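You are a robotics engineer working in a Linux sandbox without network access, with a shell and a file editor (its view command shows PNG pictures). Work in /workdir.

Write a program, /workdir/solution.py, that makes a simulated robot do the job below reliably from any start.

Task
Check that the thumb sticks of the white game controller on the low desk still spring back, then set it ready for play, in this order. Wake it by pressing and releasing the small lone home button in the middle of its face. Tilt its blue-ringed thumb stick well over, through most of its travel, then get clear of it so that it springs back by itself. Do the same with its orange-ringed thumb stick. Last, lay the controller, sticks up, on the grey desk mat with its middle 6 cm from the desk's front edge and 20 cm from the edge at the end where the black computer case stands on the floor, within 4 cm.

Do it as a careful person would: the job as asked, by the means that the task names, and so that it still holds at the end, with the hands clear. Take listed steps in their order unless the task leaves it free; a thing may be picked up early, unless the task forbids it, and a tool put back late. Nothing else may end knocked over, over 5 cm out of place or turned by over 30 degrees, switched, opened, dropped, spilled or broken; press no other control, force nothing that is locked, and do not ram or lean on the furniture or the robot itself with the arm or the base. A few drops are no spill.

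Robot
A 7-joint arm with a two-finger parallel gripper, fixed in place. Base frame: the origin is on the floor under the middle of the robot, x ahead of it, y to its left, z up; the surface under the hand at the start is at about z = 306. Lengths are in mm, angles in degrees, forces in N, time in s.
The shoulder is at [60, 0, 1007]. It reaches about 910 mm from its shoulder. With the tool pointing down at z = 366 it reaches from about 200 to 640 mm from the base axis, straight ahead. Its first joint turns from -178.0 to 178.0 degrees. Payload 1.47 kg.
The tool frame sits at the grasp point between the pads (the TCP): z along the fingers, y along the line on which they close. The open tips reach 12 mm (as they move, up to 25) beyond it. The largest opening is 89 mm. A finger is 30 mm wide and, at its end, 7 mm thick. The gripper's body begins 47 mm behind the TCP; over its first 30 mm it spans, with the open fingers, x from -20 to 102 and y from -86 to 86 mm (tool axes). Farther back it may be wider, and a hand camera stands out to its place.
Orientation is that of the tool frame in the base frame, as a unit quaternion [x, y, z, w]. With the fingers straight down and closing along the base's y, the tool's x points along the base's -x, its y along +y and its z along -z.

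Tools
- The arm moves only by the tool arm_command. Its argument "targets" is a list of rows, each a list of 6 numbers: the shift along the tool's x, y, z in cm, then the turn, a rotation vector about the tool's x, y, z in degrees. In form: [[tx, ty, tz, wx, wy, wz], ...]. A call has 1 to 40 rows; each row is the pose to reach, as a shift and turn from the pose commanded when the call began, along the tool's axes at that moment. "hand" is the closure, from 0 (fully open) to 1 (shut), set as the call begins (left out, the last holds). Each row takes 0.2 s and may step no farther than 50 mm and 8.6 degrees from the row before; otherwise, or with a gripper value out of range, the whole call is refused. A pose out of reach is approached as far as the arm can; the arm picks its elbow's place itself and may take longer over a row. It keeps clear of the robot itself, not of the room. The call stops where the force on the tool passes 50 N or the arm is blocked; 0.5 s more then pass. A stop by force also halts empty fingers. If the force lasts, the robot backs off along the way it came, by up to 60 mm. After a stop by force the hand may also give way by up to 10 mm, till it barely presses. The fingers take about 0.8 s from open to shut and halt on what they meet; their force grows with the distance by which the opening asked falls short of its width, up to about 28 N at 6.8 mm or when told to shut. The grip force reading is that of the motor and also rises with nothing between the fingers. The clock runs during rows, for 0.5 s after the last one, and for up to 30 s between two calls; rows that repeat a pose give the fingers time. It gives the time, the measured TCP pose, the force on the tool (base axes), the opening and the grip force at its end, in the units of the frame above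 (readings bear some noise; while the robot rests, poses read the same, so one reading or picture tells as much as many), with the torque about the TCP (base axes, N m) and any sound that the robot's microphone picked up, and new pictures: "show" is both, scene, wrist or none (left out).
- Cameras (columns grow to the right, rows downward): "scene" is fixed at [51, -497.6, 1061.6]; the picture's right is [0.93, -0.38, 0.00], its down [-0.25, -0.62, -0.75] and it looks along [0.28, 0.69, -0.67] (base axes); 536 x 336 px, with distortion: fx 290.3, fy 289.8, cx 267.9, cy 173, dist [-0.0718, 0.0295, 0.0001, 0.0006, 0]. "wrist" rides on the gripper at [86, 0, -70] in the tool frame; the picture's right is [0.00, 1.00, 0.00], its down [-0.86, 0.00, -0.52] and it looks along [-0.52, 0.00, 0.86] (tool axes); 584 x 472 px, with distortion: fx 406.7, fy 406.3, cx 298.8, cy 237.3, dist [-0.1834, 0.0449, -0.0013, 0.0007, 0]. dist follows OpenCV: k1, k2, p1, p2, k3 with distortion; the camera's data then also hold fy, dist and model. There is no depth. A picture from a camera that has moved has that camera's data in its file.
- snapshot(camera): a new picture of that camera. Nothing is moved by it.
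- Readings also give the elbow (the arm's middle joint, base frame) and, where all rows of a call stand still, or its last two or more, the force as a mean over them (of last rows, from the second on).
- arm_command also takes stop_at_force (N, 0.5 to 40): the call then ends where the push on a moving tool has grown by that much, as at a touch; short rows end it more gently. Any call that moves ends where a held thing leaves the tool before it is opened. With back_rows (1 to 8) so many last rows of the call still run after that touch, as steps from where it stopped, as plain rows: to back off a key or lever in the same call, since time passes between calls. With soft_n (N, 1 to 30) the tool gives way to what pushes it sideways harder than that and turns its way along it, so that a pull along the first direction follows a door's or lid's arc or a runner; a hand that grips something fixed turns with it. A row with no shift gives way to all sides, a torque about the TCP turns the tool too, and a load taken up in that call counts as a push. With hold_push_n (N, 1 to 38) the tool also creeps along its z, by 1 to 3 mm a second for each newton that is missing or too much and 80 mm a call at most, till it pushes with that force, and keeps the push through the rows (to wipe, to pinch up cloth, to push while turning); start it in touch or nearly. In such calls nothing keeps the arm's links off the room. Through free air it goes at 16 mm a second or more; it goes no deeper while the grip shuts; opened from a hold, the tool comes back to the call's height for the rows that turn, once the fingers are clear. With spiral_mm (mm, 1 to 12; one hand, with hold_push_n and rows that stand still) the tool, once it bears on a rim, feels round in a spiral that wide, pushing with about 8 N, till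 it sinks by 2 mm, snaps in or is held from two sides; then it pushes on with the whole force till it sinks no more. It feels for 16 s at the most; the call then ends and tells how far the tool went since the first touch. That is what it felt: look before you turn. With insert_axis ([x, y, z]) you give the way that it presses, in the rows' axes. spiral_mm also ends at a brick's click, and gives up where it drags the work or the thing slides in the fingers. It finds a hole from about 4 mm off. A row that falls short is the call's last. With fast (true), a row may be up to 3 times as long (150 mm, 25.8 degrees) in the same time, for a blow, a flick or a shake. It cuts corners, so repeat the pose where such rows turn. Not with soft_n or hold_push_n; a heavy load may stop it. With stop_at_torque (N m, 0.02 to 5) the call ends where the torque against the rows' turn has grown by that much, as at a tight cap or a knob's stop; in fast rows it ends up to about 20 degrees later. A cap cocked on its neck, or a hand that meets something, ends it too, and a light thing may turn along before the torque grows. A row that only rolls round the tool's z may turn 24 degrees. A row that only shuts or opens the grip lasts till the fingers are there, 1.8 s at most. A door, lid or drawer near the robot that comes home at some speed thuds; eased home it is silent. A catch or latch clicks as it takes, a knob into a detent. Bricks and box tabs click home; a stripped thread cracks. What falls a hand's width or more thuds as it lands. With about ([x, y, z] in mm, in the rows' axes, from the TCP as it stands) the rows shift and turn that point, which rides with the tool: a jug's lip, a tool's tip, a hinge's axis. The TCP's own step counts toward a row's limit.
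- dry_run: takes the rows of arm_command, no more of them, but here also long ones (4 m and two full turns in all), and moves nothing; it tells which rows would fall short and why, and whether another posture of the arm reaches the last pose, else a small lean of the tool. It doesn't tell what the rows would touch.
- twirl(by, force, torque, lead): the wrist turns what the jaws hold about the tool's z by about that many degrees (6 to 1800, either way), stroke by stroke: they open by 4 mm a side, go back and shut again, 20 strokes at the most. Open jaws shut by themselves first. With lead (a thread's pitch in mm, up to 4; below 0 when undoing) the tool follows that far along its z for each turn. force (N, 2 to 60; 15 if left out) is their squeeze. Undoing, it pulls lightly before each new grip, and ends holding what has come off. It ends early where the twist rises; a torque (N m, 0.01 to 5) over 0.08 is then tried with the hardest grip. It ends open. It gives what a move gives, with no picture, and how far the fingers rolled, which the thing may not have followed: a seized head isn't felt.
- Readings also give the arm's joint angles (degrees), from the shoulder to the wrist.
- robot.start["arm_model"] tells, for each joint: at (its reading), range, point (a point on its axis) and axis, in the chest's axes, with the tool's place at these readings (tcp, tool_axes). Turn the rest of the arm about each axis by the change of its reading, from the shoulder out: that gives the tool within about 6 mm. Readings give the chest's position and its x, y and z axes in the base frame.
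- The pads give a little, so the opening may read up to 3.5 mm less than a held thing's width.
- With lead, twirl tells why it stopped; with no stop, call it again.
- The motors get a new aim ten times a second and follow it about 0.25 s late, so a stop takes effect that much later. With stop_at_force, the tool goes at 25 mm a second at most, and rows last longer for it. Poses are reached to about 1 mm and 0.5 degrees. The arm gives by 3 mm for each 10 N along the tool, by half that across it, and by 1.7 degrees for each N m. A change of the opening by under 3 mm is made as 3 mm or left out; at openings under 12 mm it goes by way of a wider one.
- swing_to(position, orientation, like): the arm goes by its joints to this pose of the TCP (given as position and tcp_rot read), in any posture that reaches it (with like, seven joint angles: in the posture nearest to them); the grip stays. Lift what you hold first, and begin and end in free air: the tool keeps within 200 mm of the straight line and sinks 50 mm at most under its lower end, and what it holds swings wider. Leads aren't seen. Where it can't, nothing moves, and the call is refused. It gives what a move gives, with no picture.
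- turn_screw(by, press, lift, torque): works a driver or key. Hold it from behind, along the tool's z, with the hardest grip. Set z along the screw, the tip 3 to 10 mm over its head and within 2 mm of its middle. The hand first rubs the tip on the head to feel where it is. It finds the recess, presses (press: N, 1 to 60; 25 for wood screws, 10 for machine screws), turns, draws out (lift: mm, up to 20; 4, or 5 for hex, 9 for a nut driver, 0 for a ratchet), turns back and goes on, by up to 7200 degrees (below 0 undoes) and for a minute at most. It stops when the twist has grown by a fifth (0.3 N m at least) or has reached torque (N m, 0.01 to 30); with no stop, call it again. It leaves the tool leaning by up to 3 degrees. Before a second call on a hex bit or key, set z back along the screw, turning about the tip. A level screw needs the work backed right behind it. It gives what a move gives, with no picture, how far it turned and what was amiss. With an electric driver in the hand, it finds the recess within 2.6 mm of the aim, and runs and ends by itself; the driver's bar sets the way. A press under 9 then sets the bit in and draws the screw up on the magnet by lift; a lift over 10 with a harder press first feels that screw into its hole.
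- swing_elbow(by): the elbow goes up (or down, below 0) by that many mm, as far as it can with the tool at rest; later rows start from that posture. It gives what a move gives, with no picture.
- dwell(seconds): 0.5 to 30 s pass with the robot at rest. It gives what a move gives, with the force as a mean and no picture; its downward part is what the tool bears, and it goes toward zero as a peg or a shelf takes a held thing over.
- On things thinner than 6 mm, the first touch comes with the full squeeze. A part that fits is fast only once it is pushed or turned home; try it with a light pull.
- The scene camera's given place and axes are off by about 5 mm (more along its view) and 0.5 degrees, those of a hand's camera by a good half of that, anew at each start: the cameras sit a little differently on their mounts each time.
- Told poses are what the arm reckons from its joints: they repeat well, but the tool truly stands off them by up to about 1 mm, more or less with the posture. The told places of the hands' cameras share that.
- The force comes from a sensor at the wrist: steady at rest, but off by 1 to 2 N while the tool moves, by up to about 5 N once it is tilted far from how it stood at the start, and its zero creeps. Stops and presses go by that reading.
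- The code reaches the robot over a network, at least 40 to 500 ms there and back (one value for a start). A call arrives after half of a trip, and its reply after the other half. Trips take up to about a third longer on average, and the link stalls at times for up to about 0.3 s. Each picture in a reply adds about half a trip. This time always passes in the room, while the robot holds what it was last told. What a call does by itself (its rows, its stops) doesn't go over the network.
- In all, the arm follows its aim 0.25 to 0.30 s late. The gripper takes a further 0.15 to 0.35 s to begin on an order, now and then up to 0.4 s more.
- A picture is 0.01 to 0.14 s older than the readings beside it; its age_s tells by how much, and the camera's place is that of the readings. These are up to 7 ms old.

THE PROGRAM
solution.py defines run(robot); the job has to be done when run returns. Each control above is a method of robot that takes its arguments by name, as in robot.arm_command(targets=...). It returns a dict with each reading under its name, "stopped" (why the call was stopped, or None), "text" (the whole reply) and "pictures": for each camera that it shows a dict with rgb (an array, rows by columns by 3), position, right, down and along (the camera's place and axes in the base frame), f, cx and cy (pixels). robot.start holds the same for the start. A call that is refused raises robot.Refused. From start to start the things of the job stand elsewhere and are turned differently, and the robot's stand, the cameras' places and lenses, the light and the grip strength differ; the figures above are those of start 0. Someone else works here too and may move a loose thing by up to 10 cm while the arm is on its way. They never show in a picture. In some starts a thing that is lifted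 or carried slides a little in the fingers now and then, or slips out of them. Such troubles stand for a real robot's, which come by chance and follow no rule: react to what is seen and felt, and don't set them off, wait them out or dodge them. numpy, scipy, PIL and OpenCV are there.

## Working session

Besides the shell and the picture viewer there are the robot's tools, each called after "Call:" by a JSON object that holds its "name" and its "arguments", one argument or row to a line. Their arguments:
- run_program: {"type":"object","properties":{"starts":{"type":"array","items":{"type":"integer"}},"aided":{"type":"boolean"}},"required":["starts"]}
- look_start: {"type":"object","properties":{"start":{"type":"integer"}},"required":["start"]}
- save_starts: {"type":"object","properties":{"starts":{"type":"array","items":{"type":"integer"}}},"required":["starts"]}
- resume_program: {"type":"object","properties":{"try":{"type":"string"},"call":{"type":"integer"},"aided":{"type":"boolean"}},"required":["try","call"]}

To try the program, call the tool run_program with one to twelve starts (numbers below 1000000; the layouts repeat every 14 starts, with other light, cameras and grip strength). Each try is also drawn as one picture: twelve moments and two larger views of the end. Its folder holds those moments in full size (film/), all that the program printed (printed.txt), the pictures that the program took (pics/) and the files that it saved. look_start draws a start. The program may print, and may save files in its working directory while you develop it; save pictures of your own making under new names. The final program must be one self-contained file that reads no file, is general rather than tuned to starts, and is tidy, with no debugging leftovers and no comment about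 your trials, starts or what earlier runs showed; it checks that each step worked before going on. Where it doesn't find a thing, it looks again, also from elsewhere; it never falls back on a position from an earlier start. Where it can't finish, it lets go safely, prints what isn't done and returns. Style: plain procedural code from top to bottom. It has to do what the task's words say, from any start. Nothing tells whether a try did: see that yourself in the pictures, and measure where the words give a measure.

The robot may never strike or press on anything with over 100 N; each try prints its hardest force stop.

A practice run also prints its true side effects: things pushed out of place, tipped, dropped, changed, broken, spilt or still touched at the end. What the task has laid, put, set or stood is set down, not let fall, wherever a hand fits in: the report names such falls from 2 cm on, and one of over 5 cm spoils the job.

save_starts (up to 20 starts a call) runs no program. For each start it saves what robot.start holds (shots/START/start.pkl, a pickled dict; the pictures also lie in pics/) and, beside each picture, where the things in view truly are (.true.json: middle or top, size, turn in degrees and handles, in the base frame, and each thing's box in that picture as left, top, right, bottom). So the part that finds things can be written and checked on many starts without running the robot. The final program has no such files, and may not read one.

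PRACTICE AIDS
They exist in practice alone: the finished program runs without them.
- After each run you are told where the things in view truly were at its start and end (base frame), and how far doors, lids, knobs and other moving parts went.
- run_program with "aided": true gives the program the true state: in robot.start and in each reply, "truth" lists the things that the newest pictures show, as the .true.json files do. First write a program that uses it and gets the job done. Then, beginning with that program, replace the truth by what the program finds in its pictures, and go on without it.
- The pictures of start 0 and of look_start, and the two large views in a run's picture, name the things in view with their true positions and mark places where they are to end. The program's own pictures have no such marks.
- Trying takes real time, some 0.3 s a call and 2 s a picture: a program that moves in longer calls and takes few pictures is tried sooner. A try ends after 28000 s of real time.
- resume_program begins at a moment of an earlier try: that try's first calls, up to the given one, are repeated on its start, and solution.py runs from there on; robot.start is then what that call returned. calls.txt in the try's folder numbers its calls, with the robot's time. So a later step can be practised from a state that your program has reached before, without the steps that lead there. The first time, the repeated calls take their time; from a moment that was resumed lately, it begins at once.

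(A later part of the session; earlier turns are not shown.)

Call:
{"name": "run_program", "arguments": {
  "starts": [4112,5022,5067,10,5054,5034,8,5053]
}}

```text
start 4112: the program ran to its end; ended at 138 s after 53 calls; force stops 0; side effects: none; picture: runs/023_start4112/film.png
truly, at the start (base frame, mm): controller home button middle [464.0, 217.0, 351.0], slid to -0.0 (shut 0.0, open 2.0); blue thumb stick middle [433.0, 229.0, 360.0], turned to -0.0 degrees (shut 0.0, open 22.0); orange thumb stick middle [473.0, 189.0, 360.0], turned to -0.0 degrees (shut 0.0, open 22.0); game controller middle [445.0, 198.0, 330.0], turned -45.0 degrees; desk mat top [559.0, 85.0, 309.0], turned -45.0 degrees; direction pad middle [426.0, 248.0, 351.0], slid to -0.0 (shut 0.0, open 2.0); headset middle [286.0, 431.0, 370.0], turned -45.0 degrees; back bumper middle [449.0, 259.0, 346.0], slid to -0.0 (shut 0.0, open 1.0); brake trigger middle [449.0, 265.0, 337.0], slid to -0.0 (shut 0.0, open 4.0); alt key middle [416.0, 338.0, 332.0], slid to -0.0 (shut 0.0, open 4.0); menu key middle [400.0, 355.0, 332.0], slid to -0.0 (shut 0.0, open 4.0); control key middle [383.0, 371.0, 332.0], slid to -0.0 (shut 0.0, open 4.0); letter z key middle [424.0, 356.0, 333.0], slid to -0.0 (shut 0.0, open 4.0); letter x key middle [437.0, 342.0, 333.0], slid to -0.0 (shut 0.0, open 4.0); space key middle [464.0, 288.0, 332.0], slid to -0.0 (shut 0.0, open 4.0); shift key middle [403.0, 378.0, 333.0], slid to -0.0 (shut 0.0, open 4.0)
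truly, at the end (base frame, mm): controller home button middle [557.0, 125.0, 351.0], slid to -0.0 (shut 0.0, open 2.0); blue thumb stick middle [526.0, 137.0, 360.0], turned to -0.2 degrees (shut 0.0, open 22.0); orange thumb stick middle [566.0, 97.0, 360.0], turned to -0.0 degrees (shut 0.0, open 22.0); game controller middle [538.0, 106.0, 330.0], turned -45.0 degrees; desk mat top [559.0, 85.0, 309.0], turned -45.0 degrees; direction pad middle [518.0, 156.0, 351.0], slid to -0.0 (shut 0.0, open 2.0); back bumper middle [542.0, 167.0, 346.0], slid to -0.0 (shut 0.0, open 1.0); controller three button middle [581.0, 93.0, 351.0], slid to -0.0 (shut 0.0, open 2.0); controller one button middle [580.0, 81.0, 351.0], slid to -0.0 (shut 0.0, open 2.0); controller four button middle [593.0, 94.0, 351.0], slid to -0.0 (shut 0.0, open 2.0); brake trigger middle [542.0, 173.0, 337.0], slid to -0.0 (shut 0.0, open 4.0); controller two button middle [592.0, 82.0, 351.0], slid to -0.0 (shut 0.0, open 2.0); next bumper middle [599.0, 111.0, 346.0], slid to -0.0 (shut 0.0, open 1.0); back arrow key middle [566.0, 182.0, 332.0], slid to -0.0 (shut 0.0, open 4.0); down arrow key middle [579.0, 169.0, 332.0], slid to -0.0 (shut 0.0, open 4.0); forward arrow key middle [592.0, 155.0, 332.0], slid to -0.0 (shut 0.0, open 4.0)
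truly, parts that move: controller home button slides from 0 (shut) to 2 (open) mm: -0 at the start, -0 to 1.5 on the way, -0 at the end; blue thumb stick turns from 0 (shut) to 22 (open) degrees: -0 at the start, -0.6 to 20.9 on the way, -0.2 at the end; orange thumb stick turns from 0 (shut) to 22 (open) degrees: -0 at the start, -1.6 to 22 on the way, -0 at the end; direction pad slides from 0 (shut) to 2 (open) mm: -0 at the start, -0 to -0 on the way, -0 at the end; back bumper slides from 0 (shut) to 1 (open) mm: -0 at the start, -0 to -0 on the way, -0 at the end; brake trigger slides from 0 (shut) to 4 (open) mm: -0 at the start, -0 to -0 on the way, -0 at the end; alt key slides from 0 (shut) to 4 (open) mm: -0 at the start, -0 to -0 on the way, -0 at the end; menu key slides from 0 (shut) to 4 (open) mm: -0 at the start, -0 to -0 on the way, -0 at the end
Done: the controller is awake, both sticks spring back, and it lies at its place.

start 5022: the program ran to its end; ended at 137 s after 55 calls; force stops 0; side effects: none; picture: runs/023_start5022/film.png
truly, at the start (base frame, mm): game controller middle [445.0, 198.0, 330.0], turned -45.0 degrees; desk mat top [559.0, 85.0, 309.0], turned -45.0 degrees; controller one button middle [487.0, 173.0, 351.0], slid to -0.0 (shut 0.0, open 2.0); controller two button middle [499.0, 173.0, 351.0], slid to -0.0 (shut 0.0, open 2.0); controller four button middle [500.0, 185.0, 351.0], slid to -0.0 (shut 0.0, open 2.0); decimal key middle [621.0, 125.0, 332.0], slid to -0.0 (shut 0.0, open 4.0); keypad zero key middle [608.0, 139.0, 332.0], slid to -0.0 (shut 0.0, open 4.0); keypad enter key middle [640.0, 118.0, 333.0], slid to -0.0 (shut 0.0, open 4.0); next bumper middle [505.0, 202.0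, 346.0], slid to -0.0 (shut 0.0, open 1.0); forward arrow key middle [591.0, 155.0, 332.0], slid to -0.0 (shut 0.0, open 4.0); mouse middle [686.0, 62.0, 329.0], turned -54.0 degrees; down arrow key middle [579.0, 169.0, 332.0], slid to -0.0 (shut 0.0, open 4.0); keypad three key middle [634.0, 138.0, 333.0], slid to -0.0 (shut 0.0, open 4.0); throttle trigger middle [512.0, 203.0, 337.0], slid to -0.0 (shut 0.0, open 4.0); back arrow key middle [566.0, 182.0, 332.0], slid to -0.0 (shut 0.0, open 4.0); keypad two key middle [621.0, 151.0, 333.0], slid to -0.0 (shut 0.0, open 4.0)
truly, at the end (base frame, mm): controller home button middle [558.0, 125.0, 351.0], slid to -0.0 (shut 0.0, open 2.0); blue thumb stick middle [527.0, 137.0, 360.0], turned to -0.2 degrees (shut 0.0, open 22.0); orange thumb stick middle [568.0, 96.0, 360.0], turned to -0.1 degrees (shut 0.0, open 22.0); game controller middle [539.0, 106.0, 330.0], turned -45.0 degrees; desk mat top [559.0, 85.0, 309.0], turned -45.0 degrees; direction pad middle [520.0, 156.0, 351.0], slid to -0.0 (shut 0.0, open 2.0); back bumper middle [544.0, 166.0, 346.0], slid to -0.0 (shut 0.0, open 1.0); controller three button middle [582.0, 92.0, 351.0], slid to -0.0 (shut 0.0, open 2.0); controller one button middle [582.0, 80.0, 351.0], slid to -0.0 (shut 0.0, open 2.0); controller four button middle [595.0, 93.0, 351.0], slid to -0.0 (shut 0.0, open 2.0); brake trigger middle [544.0, 173.0, 337.0], slid to -0.0 (shut 0.0, open 4.0); controller two button middle [594.0, 81.0, 351.0], slid to -0.0 (shut 0.0, open 2.0); next bumper middle [600.0, 110.0, 346.0], slid to -0.0 (shut 0.0, open 1.0); back arrow key middle [566.0, 182.0, 332.0], slid to -0.0 (shut 0.0, open 4.0); down arrow key middle [579.0, 169.0, 332.0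], slid to -0.0 (shut 0.0, open 4.0); forward arrow key middle [592.0, 155.0, 332.0], slid to -0.0 (shut 0.0, open 4.0)
truly, parts that move: controller one button slides from 0 (shut) to 2 (open) mm: -0 at the start, -0 to -0 on the way, -0 at the end; controller two button slides from 0 (shut) to 2 (open) mm: -0 at the start, -0 to -0 on the way, -0 at the end; controller four button slides from 0 (shut) to 2 (open) mm: -0 at the start, -0 to -0 on the way, -0 at the end; decimal key slides from 0 (shut) to 4 (open) mm: -0 at the start, -0 to -0 on the way, -0 at the end; keypad zero key slides from 0 (shut) to 4 (open) mm: -0 at the start, -0 to -0 on the way, -0 at the end; keypad enter key slides from 0 (shut) to 4 (open) mm: -0 at the start, -0 to -0 on the way, -0 at the end; next bumper slides from 0 (shut) to 1 (open) mm: -0 at the start, -0 to -0 on the way, -0 at the end; forward arrow key slides from 0 (shut) to 4 (open) mm: -0 at the start, -0 to -0 on the way, -0 at the end
Done: the controller is awake, both sticks spring back, and it lies at its place.

start 5067: the program ran to its end; ended at 116 s after 53 calls; force stops 0; side effects: none; picture: runs/023_start5067/film.png
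truly, at the start (base frame, mm): controller home button middle [499.0, 182.0, 351.0], slid to -0.0 (shut 0.0, open 2.0); blue thumb stick middle [468.0, 194.0, 360.0], turned to -0.0 degrees (shut 0.0, open 22.0); orange thumb stick middle [508.0, 153.0, 360.0], turned to -0.0 degrees (shut 0.0, open 22.0); game controller middle [480.0, 163.0, 330.0], turned -45.0 degrees; desk mat top [594.0, 49.0, 309.0], turned -45.0 degrees; direction pad middle [461.0, 213.0, 351.0], slid to -0.0 (shut 0.0, open 2.0); back bumper middle [484.0, 223.0, 346.0], slid to -0.0 (shut 0.0, open 1.0); headset volume wheel middle [339.0, 303.0, 336.0], turned to 120.0 degrees (shut 0.0, open 240.0); brake trigger middle [485.0, 230.0, 337.0], slid to -0.0 (shut 0.0, open 4.0); controller one button middle [522.0, 137.0, 351.0], slid to -0.0 (shut 0.0, open 2.0); headset middle [322.0, 396.0, 370.0], turned -45.0 degrees; controller four button middle [535.0, 150.0, 351.0], slid to -0.0 (shut 0.0, open 2.0); controller two button middle [535.0, 138.0, 351.0], slid to -0.0 (shut 0.0, open 2.0); alt key middle [451.0, 302.0, 332.0], slid to -0.0 (shut 0.0, open 4.0); space key middle [500.0, 252.0, 332.0], slid to -0.0 (shut 0.0, open 4.0); next bumper middle [541.0, 167.0, 346.0], slid to -0.0 (shut 0.0, open 1.0)
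truly, at the end (base frame, mm): controller home button middle [594.0, 92.0, 351.0], slid to -0.0 (shut 0.0, open 2.0); blue thumb stick middle [563.0, 103.0, 360.0], turned to -0.1 degrees (shut 0.0, open 22.0); orange thumb stick middle [604.0, 63.0, 360.0], turned to -0.0 degrees (shut 0.0, open 22.0); game controller middle [575.0, 72.0, 330.0], turned -44.0 degrees; desk mat top [594.0, 50.0, 309.0], turned -45.0 degrees; direction pad middle [556.0, 122.0, 351.0], slid to -0.0 (shut 0.0, open 2.0); back bumper middle [579.0, 133.0, 346.0], slid to -0.0 (shut 0.0, open 1.0); controller three button middle [619.0, 59.0, 351.0], slid to -0.0 (shut 0.0, open 2.0); controller one button middle [618.0, 47.0, 351.0], slid to -0.0 (shut 0.0, open 2.0); controller four button middle [631.0, 60.0, 351.0], slid to -0.0 (shut 0.0, open 2.0); brake trigger middle [579.0, 139.0, 337.0], slid to -0.0 (shut 0.0, open 4.0); controller two button middle [630.0, 48.0, 351.0], slid to -0.0 (shut 0.0, open 2.0); next bumper middle [636.0, 77.0, 346.0], slid to -0.0 (shut 0.0, open 1.0); down arrow key middle [614.0, 133.0, 332.0], slid to -0.0 (shut 0.0, open 4.0); back arrow key middle [601.0, 147.0, 332.0], slid to -0.0 (shut 0.0, open 4.0); forward arrow key middle [627.0, 120.0, 332.0], slid to -0.0 (shut 0.0, open 4.0)
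truly, parts that move: controller home button slides from 0 (shut) to 2 (open) mm: -0 at the start, -0 to 1.5 on the way, -0 at the end; blue thumb stick turns from 0 (shut) to 22 (open) degrees: -0 at the start, -1.3 to 22 on the way, -0.1 at the end; orange thumb stick turns from 0 (shut) to 22 (open) degrees: -0 at the start, -1.5 to 22 on the way, -0 at the end; direction pad slides from 0 (shut) to 2 (open) mm: -0 at the start, -0 to -0 on the way, -0 at the end; back bumper slides from 0 (shut) to 1 (open) mm: -0 at the start, -0 to -0 on the way, -0 at the end; headset volume wheel turns from 0 (shut) to 240 (open) degrees: 120 at the start, 120 to 120 on the way, 120 at the end; brake trigger slides from 0 (shut) to 4 (open) mm: -0 at the start, -0 to -0 on the way, -0 at the end; controller one button slides from 0 (shut) to 2 (open) mm: -0 at the start, -0 to -0 on the way, -0 at the end
Done: the controller is awake, both sticks spring back, and it lies at its place.

start 10: the program ran to its end; ended at 120 s after 56 calls; force stops 0; side effects: none; picture: runs/023_start10/film.png
truly, at the start (base frame, mm): blue thumb stick middle [433.0, 229.0, 360.0], turned to -0.0 degrees (shut 0.0, open 22.0); orange thumb stick middle [473.0, 189.0, 360.0], turned to -0.0 degrees (shut 0.0, open 22.0); game controller middle [445.0, 198.0, 330.0], turned -45.0 degrees; desk mat top [559.0, 85.0, 309.0], turned -45.0 degrees; headset middle [286.0, 431.0, 370.0], turned -45.0 degrees; lamp cord middle [116.0, 491.0, 359.0]; control key middle [383.0, 371.0, 332.0], slid to -0.0 (shut 0.0, open 4.0); shift key middle [403.0, 378.0, 333.0], slid to -0.0 (shut 0.0, open 4.0); menu key middle [400.0, 355.0, 332.0], slid to -0.0 (shut 0.0, open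 4.0); caps lock key middle [413.0, 394.0, 334.0], slid to -0.0 (shut 0.0, open 4.0); tab key middle [425.0, 408.0, 335.0], slid to -0.0 (shut 0.0, open 4.0); alt key middle [416.0, 338.0, 332.0], slid to -0.0 (shut 0.0, open 4.0); letter z key middle [424.0, 356.0, 333.0], slid to -0.0 (shut 0.0, open 4.0); letter a key middle [431.0, 375.0, 334.0], slid to -0.0 (shut 0.0, open 4.0); accent key middle [435.0, 425.0, 336.0], slid to -0.0 (shut 0.0, open 4.0); letter q key middle [441.0, 392.0, 335.0], slid to -0.0 (shut 0.0, open 4.0)
truly, at the end (base frame, mm): controller home button middle [558.0, 128.0, 351.0], slid to -0.0 (shut 0.0, open 2.0); blue thumb stick middle [527.0, 140.0, 360.0], turned to -0.2 degrees (shut 0.0, open 22.0); orange thumb stick middle [568.0, 100.0, 360.0], turned to 0.1 degrees (shut 0.0, open 22.0); game controller middle [539.0, 109.0, 330.0], turned -44.0 degrees; desk mat top [559.0, 85.0, 309.0], turned -45.0 degrees; direction pad middle [520.0, 159.0, 351.0], slid to -0.0 (shut 0.0, open 2.0); back bumper middle [543.0, 170.0, 346.0], slid to -0.0 (shut 0.0, open 1.0); controller three button middle [583.0, 96.0, 351.0], slid to -0.0 (shut 0.0, open 2.0); controller one button middle [582.0, 84.0, 351.0], slid to -0.0 (shut 0.0, open 2.0); controller four button middle [595.0, 97.0, 351.0], slid to -0.0 (shut 0.0, open 2.0); brake trigger middle [543.0, 176.0, 337.0], slid to -0.0 (shut 0.0, open 4.0); controller two button middle [594.0, 85.0, 351.0], slid to -0.0 (shut 0.0, open 2.0); next bumper middle [600.0, 114.0, 346.0], slid to -0.0 (shut 0.0, open 1.0); back arrow key middle [566.0, 182.0, 332.0], slid to -0.0 (shut 0.0, open 4.0); down arrow key middle [579.0, 169.0, 332.0], slid to -0.0 (shut 0.0, open 4.0); forward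 arrow key middle [592.0, 155.0, 332.0], slid to -0.0 (shut 0.0, open 4.0)
truly, parts that move: blue thumb stick turns from 0 (shut) to 22 (open) degrees: -0 at the start, -0.7 to 22 on the way, -0.2 at the end; orange thumb stick turns from 0 (shut) to 22 (open) degrees: -0 at the start, -0 to 22 on the way, 0.1 at the end; control key slides from 0 (shut) to 4 (open) mm: -0 at the start, -0 to -0 on the way, -0 at the end; shift key slides from 0 (shut) to 4 (open) mm: -0 at the start, -0 to -0 on the way, -0 at the end; menu key slides from 0 (shut) to 4 (open) mm: -0 at the start, -0 to -0 on the way, -0 at the end; caps lock key slides from 0 (shut) to 4 (open) mm: -0 at the start, -0 to -0 on the way, -0 at the end; tab key slides from 0 (shut) to 4 (open) mm: -0 at the start, -0 to -0 on the way, -0 at the end; alt key slides from 0 (shut) to 4 (open) mm: -0 at the start, -0 to -0 on the way, -0 at the end
Done: the controller is awake, both sticks spring back, and it lies at its place.

start 5054: the program ran to its end; ended at 119 s after 56 calls; force stops 0; side effects: none; picture: runs/023_start5054/film.png
truly, at the start (base frame, mm): controller home button middle [464.0, 147.0, 351.0], slid to -0.0 (shut 0.0, open 2.0); blue thumb stick middle [433.0, 159.0, 360.0], turned to -0.0 degrees (shut 0.0, open 22.0); orange thumb stick middle [473.0, 118.0, 360.0], turned to -0.0 degrees (shut 0.0, open 22.0); game controller middle [445.0, 127.0, 330.0], turned -45.0 degrees; desk mat top [559.0, 14.0, 309.0], turned -45.0 degrees; webcam middle [547.0, 329.0, 695.0], turned -45.0 degrees; monitor screen middle [581.0, 283.0, 524.0], turned to -0.0 degrees (shut -4.0, open 15.0); webcam head middle [543.0, 324.0, 739.0], turned to -0.0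 degrees (shut -60.0, open 60.0); letter w key middle [454.0, 307.0, 335.0], slid to -0.0 (shut 0.0, open 4.0); letter s key middle [444.0, 291.0, 334.0], slid to -0.0 (shut 0.0, open 4.0); letter a key middle [431.0, 305.0, 334.0], slid to -0.0 (shut 0.0, open 4.0); letter q key middle [441.0, 321.0, 335.0], slid to -0.0 (shut 0.0, open 4.0); letter e key middle [467.0, 294.0, 335.0], slid to -0.0 (shut 0.0, open 4.0); two key middle [461.0, 327.0, 336.0], slid to -0.0 (shut 0.0, open 4.0); three key middle [474.0, 314.0, 336.0], slid to -0.0 (shut 0.0, open 4.0); letter d key middle [457.0, 278.0, 334.0], slid to -0.0 (shut 0.0, open 4.0)
truly, at the end (base frame, mm): controller home button middle [560.0, 53.0, 351.0], slid to -0.0 (shut 0.0, open 2.0); blue thumb stick middle [529.0, 65.0, 360.0], turned to -0.1 degrees (shut 0.0, open 22.0); orange thumb stick middle [569.0, 25.0, 360.0], turned to -0.1 degrees (shut 0.0, open 22.0); game controller middle [541.0, 34.0, 330.0], turned -45.0 degrees; desk mat top [559.0, 14.0, 309.0], turned -45.0 degrees; direction pad middle [522.0, 84.0, 351.0], slid to -0.0 (shut 0.0, open 2.0); back bumper middle [545.0, 95.0, 346.0], slid to -0.0 (shut 0.0, open 1.0); controller three button middle [584.0, 21.0, 351.0], slid to -0.0 (shut 0.0, open 2.0); controller one button middle [584.0, 9.0, 351.0], slid to -0.0 (shut 0.0, open 2.0); controller four button middle [596.0, 22.0, 351.0], slid to -0.0 (shut 0.0, open 2.0); brake trigger middle [545.0, 101.0, 337.0], slid to -0.0 (shut 0.0, open 4.0); controller two button middle [596.0, 10.0, 351.0], slid to -0.0 (shut 0.0, open 2.0); next bumper middle [602.0, 38.0, 346.0], slid to -0.0 (shut 0.0, open 1.0); down arrow key middle [579.0, 98.0, 332.0], slid to -0.0 (shut 0.0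, open 4.0); back arrow key middle [566.0, 111.0, 332.0], slid to -0.0 (shut 0.0, open 4.0); forward arrow key middle [592.0, 85.0, 332.0], slid to -0.0 (shut 0.0, open 4.0)
truly, parts that move: controller home button slides from 0 (shut) to 2 (open) mm: -0 at the start, -0 to 1.5 on the way, -0 at the end; blue thumb stick turns from 0 (shut) to 22 (open) degrees: -0 at the start, -1.3 to 22 on the way, -0.1 at the end; orange thumb stick turns from 0 (shut) to 22 (open) degrees: -0 at the start, -1.5 to 22 on the way, -0.1 at the end; monitor screen turns from -4 (shut) to 15 (open) degrees: -0 at the start, -0 to -0 on the way, -0 at the end; webcam head turns from -60 (shut) to 60 (open) degrees: -0 at the start, -0 to -0 on the way, -0 at the end; letter w key slides from 0 (shut) to 4 (open) mm: -0 at the start, -0 to -0 on the way, -0 at the end; letter s key slides from 0 (shut) to 4 (open) mm: -0 at the start, -0 to -0 on the way, -0 at the end; letter a key slides from 0 (shut) to 4 (open) mm: -0 at the start, -0 to -0 on the way, -0 at the end
Done: the controller is awake, both sticks spring back, and it lies at its place.

start 5034: the program ran to its end; ended at 159 s after 66 calls; force stops 0; side effects: none; picture: runs/023_start5034/film.png
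truly, at the start (base frame, mm): controller home button middle [499.0, 182.0, 351.0], slid to -0.0 (shut 0.0, open 2.0); blue thumb stick middle [468.0, 194.0, 360.0], turned to -0.0 degrees (shut 0.0, open 22.0); orange thumb stick middle [508.0, 153.0, 360.0], turned to -0.0 degrees (shut 0.0, open 22.0); game controller middle [480.0, 163.0, 330.0], turned -45.0 degrees; desk mat top [594.0, 49.0, 309.0], turned -45.0 degrees; controller one button middle [522.0, 137.0, 351.0], slid to -0.0 (shut 0.0, open 2.0); controller two button middle [535.0, 138.0, 351.0], slid to -0.0 (shut 0.0, open 2.0); controller three button middle [523.0, 149.0, 351.0], slid to -0.0 (shut 0.0, open 2.0); controller four button middle [535.0, 150.0, 351.0], slid to -0.0 (shut 0.0, open 2.0); direction pad middle [461.0, 213.0, 351.0], slid to -0.0 (shut 0.0, open 2.0); next bumper middle [541.0, 167.0, 346.0], slid to -0.0 (shut 0.0, open 1.0); back bumper middle [484.0, 223.0, 346.0], slid to -0.0 (shut 0.0, open 1.0); back arrow key middle [601.0, 147.0, 332.0], slid to -0.0 (shut 0.0, open 4.0); second control key middle [582.0, 167.0, 332.0], slid to -0.0 (shut 0.0, open 4.0); down arrow key middle [614.0, 133.0, 332.0], slid to -0.0 (shut 0.0, open 4.0); function key middle [564.0, 185.0, 332.0], slid to -0.0 (shut 0.0, open 4.0)
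truly, at the end (base frame, mm): controller home button middle [594.0, 92.0, 351.0], slid to -0.0 (shut 0.0, open 2.0); blue thumb stick middle [563.0, 104.0, 360.0], turned to -0.1 degrees (shut 0.0, open 22.0); orange thumb stick middle [603.0, 63.0, 360.0], turned to 0.0 degrees (shut 0.0, open 22.0); game controller middle [575.0, 73.0, 330.0], turned -45.0 degrees; desk mat top [594.0, 50.0, 309.0], turned -45.0 degrees; direction pad middle [556.0, 123.0, 351.0], slid to -0.0 (shut 0.0, open 2.0); back bumper middle [579.0, 133.0, 346.0], slid to -0.0 (shut 0.0, open 1.0); controller three button middle [618.0, 59.0, 351.0], slid to -0.0 (shut 0.0, open 2.0); controller one button middle [617.0, 47.0, 351.0], slid to -0.0 (shut 0.0, open 2.0); controller four button middle [630.0, 60.0, 351.0], slid to -0.0 (shut 0.0, open 2.0); brake trigger middle [579.0, 140.0, 337.0], slid to -0.0 (shut 0.0, open 4.0); controller two button middle [629.0, 48.0, 351.0], slid to -0.0 (shut 0.0, open 2.0); next bumper middle [635.0, 77.0, 346.0], slid to -0.0 (shut 0.0, open 1.0); back arrow key middle [601.0, 147.0, 332.0], slid to -0.0 (shut 0.0, open 4.0); down arrow key middle [614.0, 133.0, 332.0], slid to -0.0 (shut 0.0, open 4.0); forward arrow key middle [627.0, 120.0, 332.0], slid to -0.0 (shut 0.0, open 4.0)
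truly, parts that move: controller home button slides from 0 (shut) to 2 (open) mm: -0 at the start, -0 to 1.5 on the way, -0 at the end; blue thumb stick turns from 0 (shut) to 22 (open) degrees: -0 at the start, -1.3 to 22 on the way, -0.1 at the end; orange thumb stick turns from 0 (shut) to 22 (open) degrees: -0 at the start, -0 to 22 on the way, 0 at the end; controller one button slides from 0 (shut) to 2 (open) mm: -0 at the start, -0 to -0 on the way, -0 at the end; controller two button slides from 0 (shut) to 2 (open) mm: -0 at the start, -0 to -0 on the way, -0 at the end; controller three button slides from 0 (shut) to 2 (open) mm: -0 at the start, -0 to -0 on the way, -0 at the end; controller four button slides from 0 (shut) to 2 (open) mm: -0 at the start, -0 to -0 on the way, -0 at the end; direction pad slides from 0 (shut) to 2 (open) mm: -0 at the start, -0 to -0 on the way, -0 at the end
The controller has slid or met something; setting it down for a new grip.
Done: the controller is awake, both sticks spring back, and it lies at its place.

start 8: the program ran to its end; ended at 114 s after 53 calls; force stops 0; side effects: none; picture: runs/023_start8/film.png
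truly, at the start (base frame, mm): controller home button middle [499.0, 182.0, 351.0], slid to -0.0 (shut 0.0, open 2.0); blue thumb stick middle [468.0, 194.0, 360.0], turned to -0.0 degrees (shut 0.0, open 22.0); orange thumb stick middle [508.0, 154.0, 360.0], turned to -0.0 degrees (shut 0.0, open 22.0); game controller middle [480.0, 163.0, 330.0], turned -45.0 degrees; desk mat top [594.0, 50.0, 309.0], turned -45.0 degrees; webcam middle [582.0, 365.0, 695.0], turned -45.0 degrees; webcam head middle [578.0, 360.0, 739.0], turned to -0.0 degrees (shut -60.0, open 60.0); headset middle [321.0, 396.0, 370.0], turned -45.0 degrees; monitor screen middle [616.0, 319.0, 524.0], turned to -0.0 degrees (shut -4.0, open 15.0); control key middle [419.0, 336.0, 332.0], slid to -0.0 (shut 0.0, open 4.0); menu key middle [435.0, 319.0, 332.0], slid to -0.0 (shut 0.0, open 4.0); direction pad middle [461.0, 213.0, 351.0], slid to -0.0 (shut 0.0, open 2.0); shift key middle [439.0, 342.0, 333.0], slid to -0.0 (shut 0.0, open 4.0); alt key middle [451.0, 303.0, 332.0], slid to -0.0 (shut 0.0, open 4.0); letter z key middle [460.0, 320.0, 333.0], slid to -0.0 (shut 0.0, open 4.0); caps lock key middle [449.0, 358.0, 334.0], slid to -0.0 (shut 0.0, open 4.0)
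truly, at the end (base frame, mm): controller home button middle [595.0, 89.0, 351.0], slid to -0.0 (shut 0.0, open 2.0); blue thumb stick middle [564.0, 101.0, 360.0], turned to -0.1 degrees (shut 0.0, open 22.0); orange thumb stick middle [604.0, 61.0, 360.0], turned to -0.0 degrees (shut 0.0, open 22.0); game controller middle [576.0, 70.0, 330.0], turned -45.0 degrees; desk mat top [594.0, 50.0, 309.0], turned -45.0 degrees; direction pad middle [556.0, 120.0, 351.0], slid to -0.0 (shut 0.0, open 2.0); back bumper middle [579.0, 130.0, 346.0], slid to -0.0 (shut 0.0, open 1.0); controller three button middle [619.0, 57.0, 351.0], slid to -0.0 (shut 0.0, open 2.0); controller one button middle [619.0, 45.0, 351.0], slid to -0.0 (shut 0.0, open 2.0); controller four button middle [631.0, 58.0, 351.0], slid to -0.0 (shut 0.0, open 2.0); brake trigger middle [580.0, 137.0, 337.0], slid to -0.0 (shut 0.0, open 4.0); controller two button middle [631.0, 45.0, 351.0], slid to -0.0 (shut 0.0, open 2.0); next bumper middle [637.0, 74.0, 346.0], slid to -0.0 (shut 0.0, open 1.0); back arrow key middle [601.0, 147.0, 332.0], slid to -0.0 (shut 0.0, open 4.0); down arrow key middle [614.0, 133.0, 332.0], slid to -0.0 (shut 0.0, open 4.0); forward arrow key middle [627.0, 120.0, 332.0], slid to -0.0 (shut 0.0, open 4.0)
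truly, parts that move: controller home button slides from 0 (shut) to 2 (open) mm: -0 at the start, -0 to 1.5 on the way, -0 at the end; blue thumb stick turns from 0 (shut) to 22 (open) degrees: -0 at the start, -1.4 to 22 on the way, -0.1 at the end; orange thumb stick turns from 0 (shut) to 22 (open) degrees: -0 at the start, -1.7 to 22 on the way, -0 at the end; webcam head turns from -60 (shut) to 60 (open) degrees: -0 at the start, -0 to -0 on the way, -0 at the end; monitor screen turns from -4 (shut) to 15 (open) degrees: -0 at the start, -0 to -0 on the way, -0 at the end; control key slides from 0 (shut) to 4 (open) mm: -0 at the start, -0 to -0 on the way, -0 at the end; menu key slides from 0 (shut) to 4 (open) mm: -0 at the start, -0 to -0 on the way, -0 at the end; direction pad slides from 0 (shut) to 2 (open) mm: -0 at the start, -0 to -0 on the way, -0 at the end
Done: the controller is awake, both sticks spring back, and it lies at its place.

start 5053: the program ran to its end; ended at 112 s after 53 calls; force stops 0; side effects: none; picture: runs/023_start5053/film.png
truly, at the start (base frame, mm): controller home button middle [499.0, 182.0, 351.0], slid to -0.0 (shut 0.0, open 2.0); blue thumb stick middle [468.0, 194.0, 360.0], turned to -0.0 degrees (shut 0.0, open 22.0); orange thumb stick middle [508.0, 154.0, 360.0], turned to -0.0 degrees (shut 0.0, open 22.0); game controller middle [480.0, 163.0, 330.0], turned -45.0 degrees; desk mat top [594.0, 50.0, 309.0], turned -45.0 degrees; controller one button middle [522.0, 137.0, 351.0], slid to -0.0 (shut 0.0, open 2.0); controller three button middle [523.0, 149.0, 351.0], slid to -0.0 (shut 0.0, open 2.0); controller two button middle [534.0, 138.0, 351.0], slid to -0.0 (shut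 0.0, open 2.0); direction pad middle [461.0, 213.0, 351.0], slid to -0.0 (shut 0.0, open 2.0); controller four button middle [535.0, 150.0, 351.0], slid to -0.0 (shut 0.0, open 2.0); next bumper middle [541.0, 167.0, 346.0], slid to -0.0 (shut 0.0, open 1.0); monitor screen middle [616.0, 319.0, 524.0], turned to -0.0 degrees (shut -4.0, open 15.0); back bumper middle [484.0, 223.0, 346.0], slid to -0.0 (shut 0.0, open 1.0); second alt key middle [548.0, 202.0, 332.0], slid to -0.0 (shut 0.0, open 4.0); function key middle [564.0, 185.0, 332.0], slid to -0.0 (shut 0.0, open 4.0); space key middle [499.0, 252.0, 332.0], slid to -0.0 (shut 0.0, open 4.0)
truly, at the end (base frame, mm): controller home button middle [595.0, 90.0, 351.0], slid to -0.0 (shut 0.0, open 2.0); blue thumb stick middle [563.0, 102.0, 360.0], turned to -0.2 degrees (shut 0.0, open 22.0); orange thumb stick middle [604.0, 62.0, 360.0], turned to -0.0 degrees (shut 0.0, open 22.0); game controller middle [576.0, 71.0, 330.0], turned -45.0 degrees; desk mat top [594.0, 50.0, 309.0], turned -45.0 degrees; direction pad middle [556.0, 121.0, 351.0], slid to -0.0 (shut 0.0, open 2.0); back bumper middle [580.0, 132.0, 346.0], slid to -0.0 (shut 0.0, open 1.0); controller three button middle [619.0, 58.0, 351.0], slid to -0.0 (shut 0.0, open 2.0); controller one button middle [618.0, 46.0, 351.0], slid to -0.0 (shut 0.0, open 2.0); controller four button middle [631.0, 59.0, 351.0], slid to -0.0 (shut 0.0, open 2.0); brake trigger middle [580.0, 138.0, 337.0], slid to -0.0 (shut 0.0, open 4.0); controller two button middle [630.0, 47.0, 351.0], slid to -0.0 (shut 0.0, open 2.0); next bumper middle [636.0, 76.0, 346.0], slid to -0.0 (shut 0.0, open 1.0); down arrow key middle [614.0, 133.0, 332.0], slid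 to -0.0 (shut 0.0, open 4.0); back arrow key middle [601.0, 147.0, 332.0], slid to -0.0 (shut 0.0, open 4.0); forward arrow key middle [627.0, 120.0, 332.0], slid to -0.0 (shut 0.0, open 4.0)
truly, parts that move: controller home button slides from 0 (shut) to 2 (open) mm: -0 at the start, -0 to 1.5 on the way, -0 at the end; blue thumb stick turns from 0 (shut) to 22 (open) degrees: -0 at the start, -1 to 22 on the way, -0.2 at the end; orange thumb stick turns from 0 (shut) to 22 (open) degrees: -0 at the start, -0 to 22 on the way, -0 at the end; controller one button slides from 0 (shut) to 2 (open) mm: -0 at the start, -0 to -0 on the way, -0 at the end; controller three button slides from 0 (shut) to 2 (open) mm: -0 at the start, -0 to -0 on the way, -0 at the end; controller two button slides from 0 (shut) to 2 (open) mm: -0 at the start, -0 to -0 on the way, -0 at the end; direction pad slides from 0 (shut) to 2 (open) mm: -0 at the start, -0 to -0 on the way, -0 at the end; controller four button slides from 0 (shut) to 2 (open) mm: -0 at the start, -0 to -0 on the way, -0 at the end
Done: the controller is awake, both sticks spring back, and it lies at its place.
```

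Call:
{"name": "run_program", "arguments": {
  "starts": [70001,70002,70003,70004,70005,70006,70007,70008,70009,70010,70011,70012]
}}

```text
start 70001: the program ran to its end; ended at 149 s after 68 calls; force stops 0; side effects: none; picture: runs/024_start70001/film.png
truly, at the start (base frame, mm): controller home button middle [464.0, 217.0, 351.0], slid to -0.0 (shut 0.0, open 2.0); blue thumb stick middle [433.0, 229.0, 360.0], turned to -0.0 degrees (shut 0.0, open 22.0); orange thumb stick middle [473.0, 189.0, 360.0], turned to -0.0 degrees (shut 0.0, open 22.0); game controller middle [445.0, 198.0, 330.0], turned -45.0 degrees; desk mat top [559.0, 85.0, 309.0], turned -45.0 degrees; monitor screen middle [581.0, 354.0, 524.0], turned to -0.0 degrees (shut -4.0, open 15.0); controller one button middle [487.0, 173.0, 351.0], slid to -0.0 (shut 0.0, open 2.0); controller three button middle [488.0, 185.0, 351.0], slid to -0.0 (shut 0.0, open 2.0); controller two button middle [499.0, 173.0, 351.0], slid to -0.0 (shut 0.0, open 2.0); controller four button middle [500.0, 185.0, 351.0], slid to -0.0 (shut 0.0, open 2.0); next bumper middle [505.0, 202.0, 346.0], slid to -0.0 (shut 0.0, open 1.0); direction pad middle [426.0, 248.0, 351.0], slid to -0.0 (shut 0.0, open 2.0); throttle trigger middle [512.0, 203.0, 337.0], slid to -0.0 (shut 0.0, open 4.0); back bumper middle [449.0, 259.0, 346.0], slid to -0.0 (shut 0.0, open 1.0); function key middle [529.0, 221.0, 332.0], slid to -0.0 (shut 0.0, open 4.0); second alt key middle [512.0, 237.0, 332.0], slid to -0.0 (shut 0.0, open 4.0)
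truly, at the end (base frame, mm): controller home button middle [558.0, 125.0, 351.0], slid to -0.0 (shut 0.0, open 2.0); blue thumb stick middle [527.0, 137.0, 360.0], turned to -0.1 degrees (shut 0.0, open 22.0); orange thumb stick middle [568.0, 97.0, 360.0], turned to -0.1 degrees (shut 0.0, open 22.0); game controller middle [539.0, 106.0, 330.0], turned -44.0 degrees; desk mat top [559.0, 85.0, 309.0], turned -45.0 degrees; direction pad middle [520.0, 156.0, 351.0], slid to -0.0 (shut 0.0, open 2.0); back bumper middle [543.0, 166.0, 346.0], slid to -0.0 (shut 0.0, open 1.0); controller three button middle [583.0, 93.0, 351.0], slid to -0.0 (shut 0.0, open 2.0); controller one button middle [582.0, 81.0, 351.0], slid to -0.0 (shut 0.0, open 2.0); controller four button middle [595.0, 94.0, 351.0], slid to -0.0 (shut 0.0, open 2.0); brake trigger middle [543.0, 173.0, 337.0], slid to -0.0 (shut 0.0, open 4.0); controller two button middle [594.0, 82.0, 351.0], slid to -0.0 (shut 0.0, open 2.0); next bumper middle [600.0, 111.0, 346.0], slid to -0.0 (shut 0.0, open 1.0); back arrow key middle [566.0, 182.0, 332.0], slid to -0.0 (shut 0.0, open 4.0); down arrow key middle [579.0, 169.0, 332.0], slid to -0.0 (shut 0.0, open 4.0); forward arrow key middle [591.0, 155.0, 332.0], slid to -0.0 (shut 0.0, open 4.0)
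truly, parts that move: controller home button slides from 0 (shut) to 2 (open) mm: -0 at the start, -0 to 1.5 on the way, -0 at the end; blue thumb stick turns from 0 (shut) to 22 (open) degrees: -0 at the start, -1.2 to 22 on the way, -0.1 at the end; orange thumb stick turns from 0 (shut) to 22 (open) degrees: -0 at the start, -1.5 to 22 on the way, -0.1 at the end; monitor screen turns from -4 (shut) to 15 (open) degrees: -0 at the start, -0 to -0 on the way, -0 at the end; controller one button slides from 0 (shut) to 2 (open) mm: -0 at the start, -0 to -0 on the way, -0 at the end; controller three button slides from 0 (shut) to 2 (open) mm: -0 at the start, -0 to -0 on the way, -0 at the end; controller two button slides from 0 (shut) to 2 (open) mm: -0 at the start, -0 to -0 on the way, -0 at the end; controller four button slides from 0 (shut) to 2 (open) mm: -0 at the start, -0 to -0 on the way, -0 at the end
The controller has slid or met something; setting it down for a new grip.
Done: the controller is awake, both sticks spring back, and it lies at its place.

start 70002: the program ran to its end; ended at 148 s after 62 calls; force stops 0; side effects: none; picture: runs/024_start70002/film.png
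truly, at the start (base frame, mm): controller home button middle [499.0, 182.0, 351.0], slid to -0.0 (shut 0.0, open 2.0); blue thumb stick middle [468.0, 194.0, 360.0], turned to -0.0 degrees (shut 0.0, open 22.0); orange thumb stick middle [508.0, 154.0, 360.0], turned to -0.0 degrees (shut 0.0, open 22.0); game controller middle [480.0, 163.0, 330.0], turned -45.0 degrees; desk mat top [594.0, 50.0, 309.0], turned -45.0 degrees; headset middle [321.0, 396.0, 370.0], turned -45.0 degrees; headset volume wheel middle [339.0, 303.0, 336.0], turned to 120.0 degrees (shut 0.0, open 240.0); lamp plug middle [48.0, 459.0, 500.0], turned 39.0 degrees; lamp cord middle [152.0, 455.0, 359.0]; control key middle [419.0, 336.0, 332.0], slid to -0.0 (shut 0.0, open 4.0); menu key middle [435.0, 319.0, 332.0], slid to -0.0 (shut 0.0, open 4.0); shift key middle [439.0, 342.0, 333.0], slid to -0.0 (shut 0.0, open 4.0); alt key middle [451.0, 303.0, 332.0], slid to -0.0 (shut 0.0, open 4.0); caps lock key middle [449.0, 358.0, 334.0], slid to -0.0 (shut 0.0, open 4.0); letter z key middle [460.0, 320.0, 333.0], slid to -0.0 (shut 0.0, open 4.0); direction pad middle [461.0, 213.0, 351.0], slid to -0.0 (shut 0.0, open 2.0)
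truly, at the end (base frame, mm): controller home button middle [594.0, 88.0, 351.0], slid to -0.0 (shut 0.0, open 2.0); blue thumb stick middle [563.0, 100.0, 360.0], turned to -0.2 degrees (shut 0.0, open 22.0); orange thumb stick middle [603.0, 60.0, 360.0], turned to -0.1 degrees (shut 0.0, open 22.0); game controller middle [575.0, 69.0, 330.0], turned -45.0 degrees; desk mat top [594.0, 50.0, 309.0], turned -45.0 degrees; direction pad middle [556.0, 119.0, 351.0], slid to -0.0 (shut 0.0, open 2.0); back bumper middle [579.0, 130.0, 346.0], slid to -0.0 (shut 0.0, open 1.0); controller three button middle [618.0, 56.0, 351.0], slid to -0.0 (shut 0.0, open 2.0); controller one button middle [617.0, 44.0, 351.0], slid to -0.0 (shut 0.0, open 2.0); controller four button middle [630.0, 56.0, 351.0], slid to -0.0 (shut 0.0, open 2.0); brake trigger middle [580.0, 136.0, 337.0], slid to -0.0 (shut 0.0, open 4.0); controller two button middle [630.0, 44.0, 351.0], slid to -0.0 (shut 0.0, open 2.0); next bumper middle [636.0, 73.0, 346.0], slid to -0.0 (shut 0.0, open 1.0); down arrow key middle [614.0, 133.0, 332.0], slid to -0.0 (shut 0.0, open 4.0); back arrow key middle [601.0, 147.0, 332.0], slid to -0.0 (shut 0.0, open 4.0); forward arrow key middle [627.0, 120.0, 332.0], slid to -0.0 (shut 0.0, open 4.0)
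truly, parts that move: controller home button slides from 0 (shut) to 2 (open) mm: -0 at the start, -0 to 1.5 on the way, -0 at the end; blue thumb stick turns from 0 (shut) to 22 (open) degrees: -0 at the start, -1.1 to 22 on the way, -0.2 at the end; orange thumb stick turns from 0 (shut) to 22 (open) degrees: -0 at the start, -1.5 to 20.9 on the way, -0.1 at the end; headset volume wheel turns from 0 (shut) to 240 (open) degrees: 120 at the start, 120 to 120 on the way, 120 at the end; control key slides from 0 (shut) to 4 (open) mm: -0 at the start, -0 to -0 on the way, -0 at the end; menu key slides from 0 (shut) to 4 (open) mm: -0 at the start, -0 to -0 on the way, -0 at the end; shift key slides from 0 (shut) to 4 (open) mm: -0 at the start, -0 to -0 on the way, -0 at the end; alt key slides from 0 (shut) to 4 (open) mm: -0 at the start, -0 to -0 on the way, -0 at the end
Done: the controller is awake, both sticks spring back, and it lies at its place.

start 70003: the program ran to its end; ended at 110 s after 49 calls; force stops 0; side effects: none; picture: runs/024_start70003/film.png
truly, at the start (base frame, mm): controller home button middle [464.0, 147.0, 351.0], slid to -0.0 (shut 0.0, open 2.0); blue thumb stick middle [433.0, 159.0, 360.0], turned to -0.0 degrees (shut 0.0, open 22.0); orange thumb stick middle [473.0, 118.0, 360.0], turned to -0.0 degrees (shut 0.0, open 22.0); game controller middle [445.0, 127.0, 330.0], turned -45.0 degrees; desk mat top [559.0, 14.0, 309.0], turned -45.0 degrees; webcam middle [547.0, 329.0, 695.0], turned -45.0 degrees; webcam head middle [543.0, 324.0, 739.0], turned to -0.0 degrees (shut -60.0, open 60.0); monitor screen middle [581.0, 283.0, 524.0], turned to -0.0 degrees (shut -4.0, open 15.0);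 headset middle [286.0, 361.0, 370.0], turned -45.0 degrees; control key middle [383.0, 301.0, 332.0], slid to -0.0 (shut 0.0, open 4.0); caps lock key middle [413.0, 323.0, 334.0], slid to -0.0 (shut 0.0, open 4.0); shift key middle [403.0, 307.0, 333.0], slid to -0.0 (shut 0.0, open 4.0); tab key middle [425.0, 338.0, 335.0], slid to -0.0 (shut 0.0, open 4.0); accent key middle [435.0, 354.0, 336.0], slid to -0.0 (shut 0.0, open 4.0); menu key middle [400.0, 284.0, 332.0], slid to -0.0 (shut 0.0, open 4.0); letter a key middle [431.0, 305.0, 334.0], slid to -0.0 (shut 0.0, open 4.0)
truly, at the end (base frame, mm): controller home button middle [559.0, 55.0, 351.0], slid to -0.0 (shut 0.0, open 2.0); blue thumb stick middle [528.0, 67.0, 360.0], turned to -0.2 degrees (shut 0.0, open 22.0); orange thumb stick middle [568.0, 27.0, 360.0], turned to -0.0 degrees (shut 0.0, open 22.0); game controller middle [540.0, 36.0, 330.0], turned -45.0 degrees; desk mat top [559.0, 14.0, 309.0], turned -45.0 degrees; direction pad middle [521.0, 86.0, 351.0], slid to -0.0 (shut 0.0, open 2.0); back bumper middle [544.0, 96.0, 346.0], slid to -0.0 (shut 0.0, open 1.0); controller three button middle [583.0, 23.0, 351.0], slid to -0.0 (shut 0.0, open 2.0); controller one button middle [583.0, 10.0, 351.0], slid to -0.0 (shut 0.0, open 2.0); controller four button middle [595.0, 23.0, 351.0], slid to -0.0 (shut 0.0, open 2.0); brake trigger middle [544.0, 103.0, 337.0], slid to -0.0 (shut 0.0, open 4.0); controller two button middle [595.0, 11.0, 351.0], slid to -0.0 (shut 0.0, open 2.0); next bumper middle [601.0, 40.0, 346.0], slid to -0.0 (shut 0.0, open 1.0); back arrow key middle [566.0, 111.0, 332.0], slid to -0.0 (shut 0.0, open 4.0); down arrow key middle [579.0, 98.0, 332.0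], slid to -0.0 (shut 0.0, open 4.0); forward arrow key middle [592.0, 85.0, 332.0], slid to -0.0 (shut 0.0, open 4.0)
truly, parts that move: controller home button slides from 0 (shut) to 2 (open) mm: -0 at the start, -0 to -0 on the way, -0 at the end; blue thumb stick turns from 0 (shut) to 22 (open) degrees: -0 at the start, -1.2 to 22 on the way, -0.2 at the end; orange thumb stick turns from 0 (shut) to 22 (open) degrees: -0 at the start, -1.6 to 22 on the way, -0 at the end; webcam head turns from -60 (shut) to 60 (open) degrees: -0 at the start, -0 to -0 on the way, -0 at the end; monitor screen turns from -4 (shut) to 15 (open) degrees: -0 at the start, -0 to -0 on the way, -0 at the end; control key slides from 0 (shut) to 4 (open) mm: -0 at the start, -0 to -0 on the way, -0 at the end; caps lock key slides from 0 (shut) to 4 (open) mm: -0 at the start, -0 to -0 on the way, -0 at the end; shift key slides from 0 (shut) to 4 (open) mm: -0 at the start, -0 to -0 on the way, -0 at the end
Done: the controller is awake, both sticks spring back, and it lies at its place.

start 70004: the program ran to its end; ended at 116 s after 51 calls; force stops 0; side effects: none; picture: runs/024_start70004/film.png
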